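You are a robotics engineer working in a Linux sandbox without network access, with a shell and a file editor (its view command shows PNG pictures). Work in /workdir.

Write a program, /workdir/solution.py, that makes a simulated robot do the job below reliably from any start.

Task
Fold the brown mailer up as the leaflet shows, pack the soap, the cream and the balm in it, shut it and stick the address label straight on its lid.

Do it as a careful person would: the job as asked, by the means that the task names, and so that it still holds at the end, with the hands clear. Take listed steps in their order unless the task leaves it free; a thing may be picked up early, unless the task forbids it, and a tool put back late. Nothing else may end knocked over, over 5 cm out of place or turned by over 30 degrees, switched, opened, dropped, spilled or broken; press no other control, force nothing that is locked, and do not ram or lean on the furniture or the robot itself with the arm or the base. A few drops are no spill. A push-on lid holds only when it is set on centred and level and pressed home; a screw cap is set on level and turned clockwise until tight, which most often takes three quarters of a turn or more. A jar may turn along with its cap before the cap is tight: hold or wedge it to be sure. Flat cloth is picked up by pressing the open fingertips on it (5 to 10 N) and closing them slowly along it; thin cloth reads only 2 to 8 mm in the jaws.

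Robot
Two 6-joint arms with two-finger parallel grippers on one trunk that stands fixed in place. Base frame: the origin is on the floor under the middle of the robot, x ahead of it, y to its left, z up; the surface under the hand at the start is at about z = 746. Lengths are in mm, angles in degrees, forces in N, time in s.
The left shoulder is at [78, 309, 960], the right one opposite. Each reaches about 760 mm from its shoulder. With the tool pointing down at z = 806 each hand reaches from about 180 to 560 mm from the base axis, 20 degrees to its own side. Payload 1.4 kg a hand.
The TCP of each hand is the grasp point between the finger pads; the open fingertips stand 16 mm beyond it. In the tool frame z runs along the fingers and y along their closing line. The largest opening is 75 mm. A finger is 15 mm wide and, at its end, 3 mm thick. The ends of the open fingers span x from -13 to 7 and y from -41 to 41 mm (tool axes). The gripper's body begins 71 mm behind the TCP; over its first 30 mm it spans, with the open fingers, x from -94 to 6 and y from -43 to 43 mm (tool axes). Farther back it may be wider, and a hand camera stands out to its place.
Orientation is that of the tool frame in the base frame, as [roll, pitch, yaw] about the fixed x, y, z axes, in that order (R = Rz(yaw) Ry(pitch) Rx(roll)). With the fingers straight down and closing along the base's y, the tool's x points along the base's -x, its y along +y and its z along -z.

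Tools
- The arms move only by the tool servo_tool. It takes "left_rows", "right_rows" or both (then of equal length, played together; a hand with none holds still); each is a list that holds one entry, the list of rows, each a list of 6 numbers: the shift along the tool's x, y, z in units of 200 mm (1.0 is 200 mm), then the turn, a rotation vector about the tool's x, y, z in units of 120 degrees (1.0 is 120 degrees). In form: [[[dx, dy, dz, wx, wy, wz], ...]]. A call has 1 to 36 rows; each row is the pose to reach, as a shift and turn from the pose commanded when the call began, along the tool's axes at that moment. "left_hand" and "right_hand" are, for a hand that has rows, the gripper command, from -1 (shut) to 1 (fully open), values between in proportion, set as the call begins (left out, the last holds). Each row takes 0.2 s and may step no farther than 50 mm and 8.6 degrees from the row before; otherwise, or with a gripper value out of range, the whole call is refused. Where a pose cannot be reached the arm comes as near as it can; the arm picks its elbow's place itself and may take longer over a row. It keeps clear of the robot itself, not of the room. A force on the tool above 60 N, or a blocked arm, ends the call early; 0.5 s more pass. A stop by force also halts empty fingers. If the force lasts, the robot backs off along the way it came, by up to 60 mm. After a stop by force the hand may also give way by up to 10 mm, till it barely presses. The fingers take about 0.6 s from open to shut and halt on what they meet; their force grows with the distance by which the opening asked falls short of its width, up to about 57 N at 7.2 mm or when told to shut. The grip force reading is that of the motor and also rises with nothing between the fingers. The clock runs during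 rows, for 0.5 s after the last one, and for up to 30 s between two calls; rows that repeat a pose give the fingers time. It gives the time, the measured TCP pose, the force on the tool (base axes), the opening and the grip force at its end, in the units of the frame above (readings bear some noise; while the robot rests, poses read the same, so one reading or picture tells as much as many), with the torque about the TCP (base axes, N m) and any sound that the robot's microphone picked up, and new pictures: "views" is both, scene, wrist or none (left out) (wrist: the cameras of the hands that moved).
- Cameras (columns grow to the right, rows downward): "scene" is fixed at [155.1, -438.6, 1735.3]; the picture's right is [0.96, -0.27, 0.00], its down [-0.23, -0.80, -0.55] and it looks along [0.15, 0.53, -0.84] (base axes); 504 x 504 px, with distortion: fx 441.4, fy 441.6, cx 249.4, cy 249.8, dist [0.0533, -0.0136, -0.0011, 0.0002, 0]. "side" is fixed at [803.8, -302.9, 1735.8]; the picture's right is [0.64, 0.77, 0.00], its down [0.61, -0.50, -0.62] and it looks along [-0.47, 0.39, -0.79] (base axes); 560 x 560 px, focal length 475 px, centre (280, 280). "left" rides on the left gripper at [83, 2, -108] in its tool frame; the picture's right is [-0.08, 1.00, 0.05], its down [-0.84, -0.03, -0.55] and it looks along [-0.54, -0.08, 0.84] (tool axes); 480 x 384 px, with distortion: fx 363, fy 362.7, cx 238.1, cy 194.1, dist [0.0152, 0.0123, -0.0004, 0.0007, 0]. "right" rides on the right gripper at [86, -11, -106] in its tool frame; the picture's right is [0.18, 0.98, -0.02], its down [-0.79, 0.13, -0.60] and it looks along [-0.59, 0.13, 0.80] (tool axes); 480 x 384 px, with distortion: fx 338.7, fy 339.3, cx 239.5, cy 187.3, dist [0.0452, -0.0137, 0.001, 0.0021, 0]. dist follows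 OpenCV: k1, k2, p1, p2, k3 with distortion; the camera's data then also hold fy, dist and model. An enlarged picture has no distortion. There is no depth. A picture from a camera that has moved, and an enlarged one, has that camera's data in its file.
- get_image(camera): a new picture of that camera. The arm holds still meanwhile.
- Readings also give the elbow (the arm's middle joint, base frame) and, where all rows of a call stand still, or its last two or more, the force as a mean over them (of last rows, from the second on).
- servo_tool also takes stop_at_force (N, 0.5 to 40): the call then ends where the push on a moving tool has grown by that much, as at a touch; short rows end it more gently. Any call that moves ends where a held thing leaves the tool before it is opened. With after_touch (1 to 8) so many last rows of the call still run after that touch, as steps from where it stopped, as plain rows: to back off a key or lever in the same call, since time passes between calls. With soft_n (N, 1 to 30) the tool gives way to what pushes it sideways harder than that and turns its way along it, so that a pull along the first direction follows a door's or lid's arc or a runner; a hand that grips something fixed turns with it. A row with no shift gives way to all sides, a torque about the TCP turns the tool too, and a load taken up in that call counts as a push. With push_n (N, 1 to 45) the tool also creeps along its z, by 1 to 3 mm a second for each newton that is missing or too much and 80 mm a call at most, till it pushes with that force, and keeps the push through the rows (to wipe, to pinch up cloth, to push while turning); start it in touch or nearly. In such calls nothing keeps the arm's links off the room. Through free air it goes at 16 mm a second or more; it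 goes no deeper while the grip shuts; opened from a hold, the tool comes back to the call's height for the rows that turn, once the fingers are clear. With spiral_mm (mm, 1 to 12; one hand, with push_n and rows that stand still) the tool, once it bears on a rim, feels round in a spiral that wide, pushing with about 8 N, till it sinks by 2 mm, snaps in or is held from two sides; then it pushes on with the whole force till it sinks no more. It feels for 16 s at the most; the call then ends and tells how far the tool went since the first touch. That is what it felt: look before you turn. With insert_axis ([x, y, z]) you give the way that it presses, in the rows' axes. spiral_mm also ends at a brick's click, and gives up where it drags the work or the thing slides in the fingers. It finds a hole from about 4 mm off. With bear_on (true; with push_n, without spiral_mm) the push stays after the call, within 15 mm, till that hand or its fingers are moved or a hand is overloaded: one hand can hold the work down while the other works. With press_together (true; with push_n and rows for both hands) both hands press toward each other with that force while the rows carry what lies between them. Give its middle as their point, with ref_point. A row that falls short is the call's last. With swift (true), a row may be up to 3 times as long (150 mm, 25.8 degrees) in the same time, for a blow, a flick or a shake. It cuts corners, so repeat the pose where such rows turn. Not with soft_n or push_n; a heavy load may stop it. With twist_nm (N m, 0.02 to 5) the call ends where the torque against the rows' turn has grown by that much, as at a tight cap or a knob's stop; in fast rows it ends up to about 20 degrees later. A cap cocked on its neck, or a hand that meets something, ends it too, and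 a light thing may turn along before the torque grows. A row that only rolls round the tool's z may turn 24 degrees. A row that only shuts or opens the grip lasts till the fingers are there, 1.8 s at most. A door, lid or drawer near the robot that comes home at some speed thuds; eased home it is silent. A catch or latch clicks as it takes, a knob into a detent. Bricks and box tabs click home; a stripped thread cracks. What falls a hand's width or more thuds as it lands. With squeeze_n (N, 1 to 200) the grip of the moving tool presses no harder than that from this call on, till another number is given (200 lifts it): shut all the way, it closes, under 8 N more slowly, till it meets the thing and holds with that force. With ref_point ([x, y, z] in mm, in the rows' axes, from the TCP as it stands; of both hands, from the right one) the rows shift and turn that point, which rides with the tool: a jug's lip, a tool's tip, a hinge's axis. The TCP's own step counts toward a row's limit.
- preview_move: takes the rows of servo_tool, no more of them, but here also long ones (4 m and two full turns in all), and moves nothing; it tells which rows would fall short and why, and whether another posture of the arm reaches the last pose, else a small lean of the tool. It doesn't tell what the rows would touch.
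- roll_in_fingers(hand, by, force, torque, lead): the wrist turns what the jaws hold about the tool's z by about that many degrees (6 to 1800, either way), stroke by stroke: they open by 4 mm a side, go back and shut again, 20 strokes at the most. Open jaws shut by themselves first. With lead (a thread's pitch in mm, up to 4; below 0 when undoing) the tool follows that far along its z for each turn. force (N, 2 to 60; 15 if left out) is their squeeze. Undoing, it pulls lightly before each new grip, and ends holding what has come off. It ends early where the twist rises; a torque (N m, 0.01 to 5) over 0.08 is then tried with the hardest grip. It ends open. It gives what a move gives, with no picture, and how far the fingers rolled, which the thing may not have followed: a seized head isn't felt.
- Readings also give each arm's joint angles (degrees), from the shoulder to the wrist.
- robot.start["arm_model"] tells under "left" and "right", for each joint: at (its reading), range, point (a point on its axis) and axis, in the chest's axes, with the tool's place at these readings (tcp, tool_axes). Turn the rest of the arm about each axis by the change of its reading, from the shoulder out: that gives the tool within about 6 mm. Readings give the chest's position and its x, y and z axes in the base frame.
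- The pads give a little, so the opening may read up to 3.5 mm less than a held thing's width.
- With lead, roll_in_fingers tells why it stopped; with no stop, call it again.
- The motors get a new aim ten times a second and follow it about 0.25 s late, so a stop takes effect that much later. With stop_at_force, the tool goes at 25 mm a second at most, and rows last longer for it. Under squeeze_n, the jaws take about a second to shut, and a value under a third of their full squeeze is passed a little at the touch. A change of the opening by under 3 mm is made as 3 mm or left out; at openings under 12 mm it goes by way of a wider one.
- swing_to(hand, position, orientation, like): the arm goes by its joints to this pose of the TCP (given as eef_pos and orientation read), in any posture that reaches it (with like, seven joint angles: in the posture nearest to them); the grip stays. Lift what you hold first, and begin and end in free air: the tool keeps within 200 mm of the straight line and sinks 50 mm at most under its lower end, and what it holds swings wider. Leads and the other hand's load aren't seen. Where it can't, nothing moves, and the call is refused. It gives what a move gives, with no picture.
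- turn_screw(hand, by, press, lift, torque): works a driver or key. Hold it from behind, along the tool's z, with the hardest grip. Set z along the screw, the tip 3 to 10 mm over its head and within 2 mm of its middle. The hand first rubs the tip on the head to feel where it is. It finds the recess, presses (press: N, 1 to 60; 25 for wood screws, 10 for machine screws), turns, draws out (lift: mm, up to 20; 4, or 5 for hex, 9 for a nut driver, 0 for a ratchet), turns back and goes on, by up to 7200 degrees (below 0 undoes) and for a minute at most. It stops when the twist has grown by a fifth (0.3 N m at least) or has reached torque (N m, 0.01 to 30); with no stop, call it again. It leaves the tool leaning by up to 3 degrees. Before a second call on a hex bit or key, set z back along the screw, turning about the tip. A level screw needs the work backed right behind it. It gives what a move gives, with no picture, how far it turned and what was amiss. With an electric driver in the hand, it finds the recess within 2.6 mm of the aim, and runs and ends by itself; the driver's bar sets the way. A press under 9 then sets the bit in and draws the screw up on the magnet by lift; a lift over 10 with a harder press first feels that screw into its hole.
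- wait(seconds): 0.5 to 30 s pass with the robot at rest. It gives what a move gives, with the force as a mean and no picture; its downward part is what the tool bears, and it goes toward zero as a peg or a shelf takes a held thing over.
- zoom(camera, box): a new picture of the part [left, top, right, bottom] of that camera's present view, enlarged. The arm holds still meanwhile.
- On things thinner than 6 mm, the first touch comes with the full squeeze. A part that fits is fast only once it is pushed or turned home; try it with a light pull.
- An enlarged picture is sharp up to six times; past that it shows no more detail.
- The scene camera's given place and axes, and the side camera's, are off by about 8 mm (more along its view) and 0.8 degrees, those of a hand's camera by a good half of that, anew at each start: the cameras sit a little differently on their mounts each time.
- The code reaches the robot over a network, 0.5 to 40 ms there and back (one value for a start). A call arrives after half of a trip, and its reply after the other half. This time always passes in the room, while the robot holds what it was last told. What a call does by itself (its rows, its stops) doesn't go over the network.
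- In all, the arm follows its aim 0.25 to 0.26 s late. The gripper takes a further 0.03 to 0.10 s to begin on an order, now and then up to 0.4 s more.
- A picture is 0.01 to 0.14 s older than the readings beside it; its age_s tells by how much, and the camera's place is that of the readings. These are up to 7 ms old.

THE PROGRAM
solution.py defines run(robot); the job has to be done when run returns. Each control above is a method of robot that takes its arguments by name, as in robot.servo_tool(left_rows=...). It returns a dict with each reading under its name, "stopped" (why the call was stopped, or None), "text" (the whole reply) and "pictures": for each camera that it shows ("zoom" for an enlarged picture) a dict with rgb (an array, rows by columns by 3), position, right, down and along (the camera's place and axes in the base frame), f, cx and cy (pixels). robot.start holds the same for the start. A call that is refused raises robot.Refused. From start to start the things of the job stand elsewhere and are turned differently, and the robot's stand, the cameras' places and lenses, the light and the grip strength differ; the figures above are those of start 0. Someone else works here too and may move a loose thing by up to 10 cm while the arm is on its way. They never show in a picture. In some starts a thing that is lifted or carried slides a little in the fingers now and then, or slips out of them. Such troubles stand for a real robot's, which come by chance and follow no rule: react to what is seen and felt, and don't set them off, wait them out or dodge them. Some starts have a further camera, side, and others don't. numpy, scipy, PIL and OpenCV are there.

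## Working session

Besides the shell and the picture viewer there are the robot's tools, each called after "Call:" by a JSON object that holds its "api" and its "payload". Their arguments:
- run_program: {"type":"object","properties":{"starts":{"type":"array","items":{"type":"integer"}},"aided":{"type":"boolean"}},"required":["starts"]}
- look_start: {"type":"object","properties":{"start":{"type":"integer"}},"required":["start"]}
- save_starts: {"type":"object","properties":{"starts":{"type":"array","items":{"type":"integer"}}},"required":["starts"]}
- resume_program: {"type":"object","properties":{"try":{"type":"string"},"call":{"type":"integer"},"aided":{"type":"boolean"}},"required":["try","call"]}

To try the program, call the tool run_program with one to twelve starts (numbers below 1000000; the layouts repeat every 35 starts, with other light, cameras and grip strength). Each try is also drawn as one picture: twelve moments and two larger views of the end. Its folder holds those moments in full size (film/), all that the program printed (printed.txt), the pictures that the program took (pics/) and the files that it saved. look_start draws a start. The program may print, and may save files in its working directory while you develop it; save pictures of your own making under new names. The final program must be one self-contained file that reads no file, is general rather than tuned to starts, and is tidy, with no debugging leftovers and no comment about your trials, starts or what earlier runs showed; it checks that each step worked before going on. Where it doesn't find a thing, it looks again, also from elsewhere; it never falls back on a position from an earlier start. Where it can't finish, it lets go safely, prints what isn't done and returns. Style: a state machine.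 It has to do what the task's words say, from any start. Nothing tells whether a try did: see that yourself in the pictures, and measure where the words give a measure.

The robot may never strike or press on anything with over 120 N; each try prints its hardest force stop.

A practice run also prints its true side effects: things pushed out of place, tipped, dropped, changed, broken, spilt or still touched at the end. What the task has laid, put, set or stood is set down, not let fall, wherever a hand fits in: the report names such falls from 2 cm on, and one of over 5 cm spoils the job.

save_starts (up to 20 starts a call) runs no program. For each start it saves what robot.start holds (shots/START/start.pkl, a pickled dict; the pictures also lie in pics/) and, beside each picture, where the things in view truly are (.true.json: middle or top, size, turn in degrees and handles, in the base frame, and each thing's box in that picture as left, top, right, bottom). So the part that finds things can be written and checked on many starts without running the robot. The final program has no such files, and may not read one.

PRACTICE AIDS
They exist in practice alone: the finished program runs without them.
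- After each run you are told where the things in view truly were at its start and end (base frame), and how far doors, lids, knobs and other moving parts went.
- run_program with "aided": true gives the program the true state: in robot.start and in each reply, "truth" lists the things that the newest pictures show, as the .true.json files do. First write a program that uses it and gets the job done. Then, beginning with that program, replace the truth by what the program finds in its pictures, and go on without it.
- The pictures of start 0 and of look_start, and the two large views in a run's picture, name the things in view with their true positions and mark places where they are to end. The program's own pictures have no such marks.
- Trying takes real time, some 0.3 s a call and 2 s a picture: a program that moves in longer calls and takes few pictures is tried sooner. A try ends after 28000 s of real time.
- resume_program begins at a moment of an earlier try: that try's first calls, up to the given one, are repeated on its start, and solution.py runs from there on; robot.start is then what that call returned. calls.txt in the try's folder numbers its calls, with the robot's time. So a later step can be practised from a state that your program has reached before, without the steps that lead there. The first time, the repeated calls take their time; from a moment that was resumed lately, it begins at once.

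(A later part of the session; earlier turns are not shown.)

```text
truly, parts that move: brown mailer front wall turns from 90 (shut) to 0 (open) degrees: 0 at the start, -0.1 to 152.3 on the way, 89.3 at the end; brown mailer left inner wall turns from 90 (shut) to 0 (open) degrees: 0 at the start, 0 to 112.5 on the way, 100.1 at the end; brown mailer right front ear turns from 90 (shut) to 0 (open) degrees: -0 at the start, -44.5 to 164.6 on the way, 89.5 at the end; brown mailer left wall top turns from 90 (shut) to 0 (open) degrees: 0 at the start, 0 to 97.6 on the way, 79.1 at the end; brown mailer left front ear turns from 90 (shut) to 0 (open) degrees: -0 at the start, -44.5 to 166.5 on the way, 89.5 at the end; brown mailer left outer wall turns from 90 (shut) to 0 (open) degrees: -0 at the start, -0 to 90.6 on the way, 89.7 at the end; brown mailer right outer wall turns from 90 (shut) to 0 (open) degrees: -0 at the start, -0 to 90.6 on the way, 89.7 at the end; brown mailer left back ear turns from 90 (shut) to 0 (open) degrees: 0 at the start, -37.5 to 161.3 on the way, 89.5 at the end
pick cream: the cream has been moved
The mailer is packed, shut and labelled.

start 237: the program ran to its end; ended at 720 s after 414 calls; force stops 0; side effects: none; picture: runs/099_start237/film.png
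truly, at the start (base frame, mm): brown mailer middle [423.0, -87.0, 748.0], turned -86.0 degrees; soap middle [331.0, 353.0, 761.0], turned 37.0 degrees; brown mailer inside top [427.0, -87.0, 749.0], turned -86.0 degrees; cream middle [439.0, 334.0, 761.0], turned -46.0 degrees; balm middle [511.0, 340.0, 761.0], turned 161.0 degrees; address label middle [427.0, -403.0, 821.0], turned -107.0 degrees; brown mailer front wall middle [336.0, -94.0, 748.0], turned to 0.0 degrees (shut 90.0, open 0.0); brown mailer right front ear middle [346.0, -213.0, 748.0], turned to -0.0 degrees (shut 90.0, open 0.0); brown mailer left front ear middle [328.0, 26.0, 748.0], turned to -0.0 degrees (shut 90.0, open 0.0); brown mailer right outer wall middle [433.0, -217.0, 748.0], turned to -0.0 degrees (shut 90.0, open 0.0); brown mailer right wall top middle [435.0, -252.0, 748.0], turned to 0.0 degrees (shut 90.0, open 0.0); brown mailer left outer wall middle [413.0, 42.0, 748.0], turned to -0.0 degrees (shut 90.0, open 0.0); brown mailer back wall middle [511.0, -81.0, 748.0], turned to -0.0 degrees (shut 90.0, open 0.0); brown mailer right inner wall middle [438.0, -286.0, 748.0], turned to 0.0 degrees (shut 90.0, open 0.0); brown mailer left wall top middle [411.0, 77.0, 748.0], turned to 0.0 degrees (shut 90.0, open 0.0); brown mailer left inner wall middle [408.0, 111.0, 748.0], turned to 0.0 degrees (shut 90.0, open 0.0)
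truly, at the end (base frame, mm): brown mailer middle [490.0, -62.0, 748.0], turned -112.0 degrees; soap middle [331.0, 353.0, 761.0], turned 37.0 degrees; brown mailer inside top [493.0, -63.0, 749.0], turned -112.0 degrees; cream middle [439.0, 334.0, 761.0], turned -46.0 degrees; balm middle [511.0, 340.0, 761.0], turned 161.0 degrees; address label middle [427.0, -403.0, 821.0], turned -107.0 degrees; label feeder middle [452.0, -410.0, 784.0], turned -107.0 degrees; order board middle [424.0, 346.0, 749.0], turned 98.0 degrees; teal t-shirt middle [386.0, -660.0, 783.0], its own corners (two of the hem, then the upper outer ends) [[388.0, -739.0, 748.0], [374.0, -667.0, 748.0], [477.0, -607.0, 747.0], [305.0, -717.0, 747.0]], the middle of its top edge [395.0, -576.0, 751.0], 19% lying open; brown mailer right inner wall middle [414.0, -246.0, 748.0], turned to -0.0 degrees (shut 90.0, open 0.0); brown mailer right wall top middle [427.0, -214.0, 748.0], turned to 0.0 degrees (shut 90.0, open 0.0); right drawer of the table middle [393.0, -363.0, 651.0], slid to 56.9 (shut 0.0, open 310.0); brown mailer right lid wing middle [508.0, -188.0, 866.0], turned to 0.0 degrees (shut 90.0, open 0.0); brown mailer right front ear middle [372.0, -143.0, 769.0], turned to 0.8 degrees (shut 90.0, open 0.0); brown mailer right outer wall middle [440.0, -182.0, 748.0], turned to -0.0 degrees (shut 90.0, open 0.0); brown mailer right back ear middle [502.0, -196.0, 777.0], turned to -8.4 degrees (shut 90.0, open 0.0)
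truly, parts that move: brown mailer front wall turns from 90 (shut) to 0 (open) degrees: 0 at the start, 0 to 75.8 on the way, 43.3 at the end; brown mailer right front ear turns from 90 (shut) to 0 (open) degrees: -0 at the start, -0 to 0.8 on the way, 0.8 at the end; brown mailer left front ear turns from 90 (shut) to 0 (open) degrees: -0 at the start, -3.4 to 0.1 on the way, 0.1 at the end; brown mailer right outer wall turns from 90 (shut) to 0 (open) degrees: -0 at the start, -0 to 3.6 on the way, -0 at the end; brown mailer right wall top turns from 90 (shut) to 0 (open) degrees: 0 at the start, 0 to 0.3 on the way, 0 at the end; brown mailer left outer wall turns from 90 (shut) to 0 (open) degrees: -0 at the start, -0 to 11 on the way, 0 at the end; brown mailer back wall turns from 90 (shut) to 0 (open) degrees: -0 at the start, -0.4 to 147.8 on the way, 85.3 at the end; brown mailer right inner wall turns from 90 (shut) to 0 (open) degrees: 0 at the start, -0.2 to 0 on the way, -0 at the end
survey: the left hand's camera does not make out the blank
survey: the left hand's camera does not make out the blank
Not done: the step 'front' and all that follows it
```

```bash
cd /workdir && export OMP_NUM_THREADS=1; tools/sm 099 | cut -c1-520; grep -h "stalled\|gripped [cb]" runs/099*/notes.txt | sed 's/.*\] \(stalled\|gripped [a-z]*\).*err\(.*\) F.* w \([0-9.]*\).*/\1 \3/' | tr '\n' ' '
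```

```text
206 | wing left x3 | 414 wing right: !a move of the right hand ended early <release,grip> | lid x5 | label off [ 1. -0.9 1.2 0. 0. 0.2 | END rub
210 | align x2 | 292 roll left: !the tabs of the left wall did not click home <> | roll left x4 | lid x4 | label off [-0.3 -1. 0.8 0. 0. 0.4 | END rub
221 | lid x4 | label off [-3.7 0.2 0.9 0. 0. -0.1 | END rub
225 | align x2 | front x2 | 297 ear right front: !a move of the right hand ended early <fold_ear,crease,go> | ear right front x2 | lid x4 | label off [ 1.2 -1.9 1.9 0. 0. -1.  | END rub
229 | 109 tip: !the side flap did not come off the table <> | tip x2 | 187 lost 0.24 | 197 back: !a move of the right hand ended early <push_off,slide,go> | 212 back: !a move of the right hand ended early <push_off,slide,go> | 227 back: !a move of the right hand ended early <push_off,slide,go> | 242 back: !a move of the right hand ended early <push_off,slide,go> | 257 back: !a move of the right hand ended early <push_off,slide,go> | END back
230 | align x3 | lid x4 | label off [-0.7 1.4 1.6 0. 0. 0.9 | END rub
232 | ear right back x2 | wing right x4 | lid x6 | label off [ 1.9 0.2 1.4 0. 0. -0.2 | END rub
233 | front x2 | lid x5 | label off [-0.3 -0.1 1.2 0. 0. 0.1 | END rub
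234 | lid x5 | label off [ 1.6 5. 0.4 0. 0. -0.2 | END rub
235 | 266 roll left: !a move of the left hand ended early <roll_flap,shove> | roll left x4 | wing right x4 | lid x4 | 617 peel: !a move of the right hand ended early <take_label,grip> | 652 peel: !the label cannot be found <> | 687 peel: !the label cannot be found <> | 722 peel: !the label cannot be found <> | 757 peel: !the label cannot be found <> | END peel
236 | 321 pick cream: !the cream has been moved <> | lid x4 | label off [2.6 0.3 1. 0. 0. 0.2 | END rub
237 | 61 survey: !the left hand's camera does not make out the blank <> | 128 survey: !the left hand's camera does not make out the blank <> | END front
stalled 47.00 gripped cream 31.00 stalled 38.60 gripped balm 23.00 stalled 43.60 gripped cream 27.70 stalled 37.60 gripped balm 21.80 stalled 46.00 gripped cream 30.50 stalled 37.50 gripped balm 22.00 stalled 37.40 gripped cream 28.00 stalled 32.20 gripped balm 23.10 stalled 46.60 gripped cream 30.90 stalled 36.80 gripped balm 21.60 stalled 40.00 gripped cream 29.20 stalled 25.90 gripped balm 22.70 stalled 47.60 gripped cream 31.60 stalled 29.10 gripped balm 20.40 stalled 45.10 gripped cream 28.80 stalled 36.30 gripped balm 20.70 stalled 46.30 gripped cream 30.10 stalled 37.40 gripped balm 22.00 stalled 43.50 gripped cream 27.30 stalled 37.40 gripped balm 21.80 
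```

```bash
cd /workdir && tools/nn 099_start229 'CHECKPOINT tip' 48 260
```

```text
95 == tip 
95 folding place [2.6 390. -75.]
102 rubbed l at [-4.1 207.9 50.7] err [-2.1 4.7 -9.] F [-2.2 7.2 1.] w 50.2 Linner=14 Louter=7 Ltop=16 box[398, -73, 749] yaw0
103 rubbed l at [-4.2 207.3 51.5] err [-2.2 4.2 -8.2] F [-0.4 4.8 0.9] w 50.1 
106 set l at [-2.8 236.2 2.7] err [-0.8 -0.3 1.4] F [-1.1 1.3 4.8] w 49.4 Linner=-1 Louter=0 Ltop=3
107 wedged l at [-4. 223.4 4.6] err [-2. 0.9 1.6] F [-0.1 2.4 -0.8] w 49.8 
108 under l at [19.6 193.6 33.6] err [-2.2 11.8 -3.8] F [-5.9 0.9 1.6] w 49.8 box[401, -78, 749] yaw-4
109 gripped l at [19.6 199. 23.2] err [-2.2 2. -5.2] F [0.2 0.1 -0.8] w 0.0 
109 FAILURE the side flap did not come off the table ['state_tip', 'tip_up']
117 == tip box[399, -71, 749] yaw-4
120 look [-0.6 -2.9 -3.9] 92%/2 3s
120 folding place [2.6 390. -75.]
127 rubbed l at [-4.2 203.2 51.7] err [-2.2 0.1 -7.7] F [0.9 4.3 0.8] w 49.9 Linner=15 Louter=4 Ltop=30 box[398, -73, 749] yaw-4
128 rubbed l at [-4.2 203.2 51.7] err [-2.2 0.1 -7.7] F [0.7 3.6 0.9] w 49.9 
131 set l at [-2. 237.3 2.9] err [-0. 0.8 1.5] F [-1.7 0.8 2.1] w 49.4 Linner=-0 Louter=0 Ltop=12
132 wedged l at [-4.3 216.3 4.] err [-2.3 -6.2 0.9] F [1.6 -0.1 0.9] w 49.8 
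133 under l at [21.8 184.5 34.4] err [-2. 3. -2.7] F [-4.7 -0.3 -0.1] w 49.8 Linner=3 Louter=5 Ltop=16 box[399, -73, 749] yaw-6
134 gripped l at [23.4 188.8 27.9] err [-0.4 -7.9 -0.2] F [2.8 -2.4 -0.6] w 2.1 Linner=10 Ltop=24 box[399, -72, 749] yaw-6
140 swung l at [-48.9 195.1 87.4] err [-2.3 -1.5 1.9] F [2.2 0.5 1.7] w 2.1 Lfront ear=-3 Linner=8 Louter=7 Ltop=23 Router=2 box[369, -63, 801] yaw-3 tilt64 front=64
150 released l at [1.9 244.1 98.9] err [-1.2 -1.5 0.3] F [-2. -1.1 0.5] w 30.1 Linner=1 Louter=2 Ltop=13 box[396, -64, 769] yaw4 tilt21 front=21
153 look [0.5 7.8 -1.] 92%/2 bottom 21(99) Ltop 14(15) 1s
153 == prop 
159 mate gap [112.1 133. 110.6 85.2 58.2]
160 raised l at [50.7 78.7 88.6] err [-0.2 0.7 -6.5] F [5.8 0.1 -0.9] w 0.0 Llid wing=2 Louter=0 back=106 box[405, -69, 749] yaw-2 front=27 lid=2
164 let go l at [129.9 79.5 61.2] err [0.6 1.5 0.6] F [-2.7 -1.2 0.9] w 0.0 Lfront ear=0 back=55 box[401, -72, 749] yaw-2
167 look [0.1 -10.1 -6.2] 89%/2 bottom -0(99) front 28(92) back 55(36) 1s
167 == back 
167 folding place [2.6 390. -75.]
172 back l at [18.5 38.4 35.7] err [-1. 0.4 -4.7] F [0.1 2.2 1.2] w 0.0 Router=-0 back=132 box[388, -72, 749] yaw0
184 back l at [95.1 60.4 127.4] err [-0.9 0.4 -1.5] F [8.1 0.5 -1.7] w 0.0 back=69 box[365, -72, 749] yaw3 lid=1
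187 lost 0.24
189 sought [351.3 -76.1] -0.20
192 look [-35. 0.8 4.6] 87%/2 back 68(48) LbackE -1(14) RbackE -0(11) 5s
192 folding place [2.6 390. -75.]
194 slide left -150/16/90 0.00
195 slide right 180/16/-90 0.00
196 !! {'stopped': 'stopped in row 23 (left hand): the arm was blocked (arm near the other arm); the commanded pose is now the measured one', 'right hand out of reach, approached as far as the arm can': 'row 23 (row 23: the arm would meet the other arm; short 
197 FAILURE a move of the right hand ended early ['state_back', 'push_off', 'slide', 'go', 'play']
204 == back box[369, -72, 749] yaw3
207 look [3.4 0.5 0.7] 87%/2 Ltop 5(9) Linner 11(6) 3s
207 folding place [2.6 390. -75.]
207 slide left -150/16/90 0.00
208 slide right 180/16/-90 0.00
209 !! {'right hand out of reach, approached as far as the arm can': 'row 27 (row 27: the arm would meet the other arm; short by 8.0 mm and 1.0 degrees)'}
211 !! {'right hand out of reach, approached as far as the arm can': 'row 1 (row 1: the arm would meet the other arm; short by 8.0 mm and 1.0 degrees)'}
212 FAILURE a move of the right hand ended early ['state_back', 'push_off', 'slide', 'go', 'play']
219 == back 
222 look [-0.1 0.1 0.] 89%/2 WRONG Linner 15/1 3s
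```

```bash
cd /workdir && tools/nn 099_start237 'CHECKPOINT survey' 100 200 | grep -v "^[0-9]* \(found\|folding\)"
```

```text
0 == survey 
4 blank scene 358 0.91 [417.1 -71.9]
6 blank side 313 0.79 [424.6 -71.]
8 sight right 121 0.64 [-1. 14.4 9.1 0.8 0.9 -5.3]
10 sight right 89 0.48 [5.3 0.7 -1.5 -0.4 1.8 0.3]
12 sight right 114 0.79 [-1.9 2.2 -1.3 -0.1 0.3 -0.1]
14 sight right 136 0.86 [-3.8 -0.4 -4. -0.5 0.5 -0.1]
16 sight right 96 0.55 [0.5 0.7 0.5 0.1 1.2 -0.2]
18 sight right 70 0.79 [0.1 0.9 -0.4 -0.3 0.4 -0.2]
20 sight right 102 0.60 [1. 7.6 -1.9 -1.9 0.6 -1.]
22 sight right 72 0.43 [7.4 4.3 2.4 -0.8 2.7 -0.5]
24 sight right 110 0.67 [-1.2 1.5 0.9 -0.4 -0.6 -0.1]
26 sight right 100 0.65 [0.8 -4.5 -2.7 1.8 0.9 0.2]
28 sight right 43 0.39 [3.9 2.6 0.7 -1.7 2.1 0.4]
28 sight right 43 0.39 [3.9 2.6 0.7 -1.7 2.1 0.4]
30 sight right 111 0.75 [-1.7 0.3 -0.5 -0.2 0.1 -0.]
32 sight right 72 0.66 [-0.1 0.9 -0.1 -0.4 -0.4 -0.]
32 calibrated right [0.6 0.6 0.3 0.2 0.7 8.2 0.2 0.2] [-0.2 0.9 -0.4 1.2 -0.6 4.8 -0.2 0. -0.5 -0.5 -0.9 0. 0.7 0.3 0.2 0.2 -3.8 12. 4.6 0.1 -0.7 -0.2 -0.6 0.8 -1.3 -0.4 0.1 0.3]
41 sight left 159 0.68 [-5.1 3.1 11.2 -3.5 -0.8 1.6]
43 sight left 121 0.56 [3.6 0.7 -0.1 -0.5 -0.3 0.2]
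45 sight left 127 0.68 [3.1 -1.4 1.5 -0.9 -0.4 0.3]
47 sight left 164 0.80 [-5.5 1.8 -5.3 0.7 0.3 0.1]
49 sight left 127 0.60 [0. 1.3 -1. -0.2 1.2 -0.2]
51 sight left 86 0.54 [-0.2 1. 0.8 0.6 0.7 -0.2]
53 sight left 143 0.58 [-0.5 -1.9 1.4 0.4 0.4 0.2]
55 sight left 109 0.61 [-1.5 0.5 -1.7 -0.3 -0.5 -0.3]
57 sight left 110 0.60 [-0.6 3. -4. -1.2 -0.1 -0.6]
59 sight left 91 0.53 [3.5 3.4 -0.8 -1.2 1.1 -1.3]
61 sight left 68 0.53 [1.1 -1.3 1.6 0.7 -0.5 -0.1]
61 FAILURE the left hand's camera does not make out the blank ['state_survey', 'calibrate']
67 == survey box[423, -87, 748] yaw4
71 blank scene 362 0.92 [422.1 -81.9]
73 blank side 316 0.80 [420.1 -82.]
75 sight right 140 0.68 [1.7 2.9 1.4 -0.2 0.3 -0.]
77 sight right 91 0.44 [6.7 -4.3 -2.7 -0. 1.9 0.6]
79 sight right 125 0.73 [1.7 -4. -2.2 0.2 0.3 -0.1]
81 sight right 133 0.84 [-3.3 -0.1 -3.1 -0.5 0.4 -0.]
83 sight right 100 0.57 [0.3 0.9 0.4 0. 1.4 -0.2]
85 sight right 77 0.86 [0.2 0.4 -0.4 -0.2 0.5 -0.2]
87 sight right 100 0.58 [0.7 7.6 -2.2 -1.8 0.5 -0.9]
89 sight right 72 0.43 [7.7 4.3 2.3 -0.9 2.6 -0.5]
91 sight right 115 0.72 [-0.9 2.6 0.8 -0.5 -0.3 -0.1]
93 sight right 109 0.69 [1.1 -4.8 -3.2 1.9 0.7 0.1]
95 sight right 45 0.41 [3.6 3.3 0.2 -1.6 2.2 0.5]
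95 sight right 45 0.41 [3.6 3.4 0.2 -1.6 2.2 0.5]
97 sight right 117 0.78 [-1.7 0.1 -0.9 -0.1 -0.1 -0.1]
99 sight right 64 0.56 [0.5 0.6 0.5 -0.2 -0.1 0.]
99 sight right 64 0.56 [0.5 0.6 0.5 -0.2 -0.1 0.]
99 calibrated right [0.6 0.2 0.2 0.2 0.9 9.2 0.3] [-0.3 0.9 -0.5 1.1 -0.7 4.7 -0.1 -0.1 -0.4 -0.4 -0.8 -0. 0.7 0.3 0.2 0.2 0.1 2.2 4.7 0. -0.7 -0.2 -0.6 0.8 -0.9 -0.4 0.1 0.3]
108 sight left 147 0.63 [0.1 -0.2 -1.4 -0.1 -0.3 -0.1]
110 sight left 158 0.65 [4.1 2.9 -0.1 -0.4 -0.2 0.2]
112 sight left 136 0.67 [1.5 -1. 1.7 -0.1 0.1 -0.1]
114 sight left 164 0.80 [-4. 1.2 -2.5 0.1 0.1 0.2]
116 sight left 142 0.65 [-1.9 1.4 0.4 0.3 0.4 -0.1]
118 sight left 96 0.58 [0.6 -0.6 1.4 0.3 0.2 -0.1]
118 sight left 96 0.58 [0.6 -0.6 1.4 0.3 0.2 -0.1]
120 sight left 151 0.61 [0.2 -3.3 1.2 0.4 0.5 0.2]
120 sight left 151 0.61 [0.2 -3.3 1.2 0.4 0.5 0.2]
122 sight left 101 0.57 [-0. 0.8 -2.3 -0.4 -0.2 -0.6]
122 sight left 101 0.57 [-0. 0.8 -2.3 -0.4 -0.2 -0.6]
124 sight left 99 0.55 [0.6 1.8 -6.2 -1.9 0.1 -0.1]
124 sight left 99 0.55 [0.6 1.8 -6.2 -1.9 0.1 -0.1]
126 sight left 93 0.54 [5.2 4.3 -1.6 -1.2 1.5 -1.5]
126 sight left 93 0.54 [5.2 4.3 -1.6 -1.2 1.5 -1.5]
128 sight left 75 0.59 [0.5 -1.8 1.8 0.7 -0.2 -0.]
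128 sight left 75 0.59 [0.5 -1.8 1.8 0.7 -0.2 -0.]
128 FAILURE the left hand's camera does not make out the blank ['state_survey', 'calibrate']
134 == survey 
138 blank scene 356 0.90 [424.1 -81.8]
140 blank side 325 0.82 [420.1 -82.]
142 sight right 134 0.68 [2.7 2.9 1.4 -0.1 0.2 -0.]
144 sight right 93 0.46 [6.8 -4.2 -2.1 -0.1 2. 0.6]
146 sight right 126 0.72 [2.4 -3.3 -2.4 0.1 0.5 0.]
148 sight right 133 0.83 [-3.5 -0.7 -3.2 -0.5 0.4 -0.2]
150 sight right 97 0.55 [0.5 0.9 0.8 -0. 1.3 -0.1]
152 sight right 77 0.87 [-0.3 0.8 0.6 -0.1 0.6 -0.]
154 sight right 97 0.56 [0.8 7.9 -1.2 -1.7 0.5 -1.]
156 sight right 76 0.45 [6.5 4.7 1.9 -1. 2.5 -0.5]
158 sight right 117 0.71 [-2.1 2.4 1. -0.5 -0.5 -0.]
160 sight right 98 0.64 [1. -5. -2.5 2. 0.8 0.2]
162 sight right 45 0.41 [3.8 2.6 0.9 -1.6 2.2 0.5]
162 sight right 45 0.41 [3.8 2.6 0.9 -1.6 2.2 0.5]
164 sight right 113 0.75 [-1.9 0.4 -0.3 -0.1 -0. -0.1]
166 sight right 64 0.58 [0.2 0.8 0.6 -0.2 -0.1 0.]
166 sight right 64 0.58 [0.2 0.8 0.6 -0.2 -0.1 0.]
166 calibrated right [0.5 0.4 0.2 0.2 0.9 9.9 0.2] [-0.3 0.8 -0.5 1.2 -0.7 4.6 -0.1 -0. -0.4 -0.3 -0.8 -0. 0.6 0.3 0.2 0.1 2.5 2.5 3.9 -0. -0.7 -0.2 -0.5 0.7 -1.3 -0.4 0. 0.4]
175 sight left 152 0.65 [-1.2 -1.5 -1.5 0. -0.3 0.1]
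177 sight left 158 0.65 [4.6 3.8 0.6 -0.5 -0.1 -0.]
179 sight left 151 0.74 [1.5 -0.7 1.7 -0. 0.1 0.]
181 sight left 163 0.80 [-4.4 1.7 -3.2 0.2 0.2 0.1]
183 sight left 149 0.68 [-1.1 1.2 -0.1 0.2 0.4 -0.1]
185 sight left 90 0.55 [0.2 -0.3 0.9 0.3 0.2 -0.2]
185 sight left 90 0.55 [0.2 -0.3 0.9 0.3 0.2 -0.2]
187 sight left 163 0.67 [-0.6 -1.4 0.3 0.2 0. 0.]
189 sight left 111 0.62 [0.7 1.3 -1.9 -0.3 -0.1 -0.5]
191 sight left 106 0.58 [0.5 1.8 -3.1 -1.2 -0.1 -0.3]
191 sight left 106 0.58 [0.5 1.8 -3.1 -1.2 -0.1 -0.3]
```

```bash
cd /workdir && wc -l src/*.py
```

```text
   164 src/a_kin.py
   313 src/b_card.py
   267 src/b_fit.py
   350 src/c_rig.py
   144 src/d_plan.py
   193 src/e_survey.py
   247 src/f_moves.py
   329 src/g_sight.py
   214 src/h_walls.py
   185 src/i_sides.py
    96 src/j_pack.py
   239 src/k_lid.py
   138 src/m_label.py
   350 src/n_job.py
   156 src/z_dev.py
  3385 total
```

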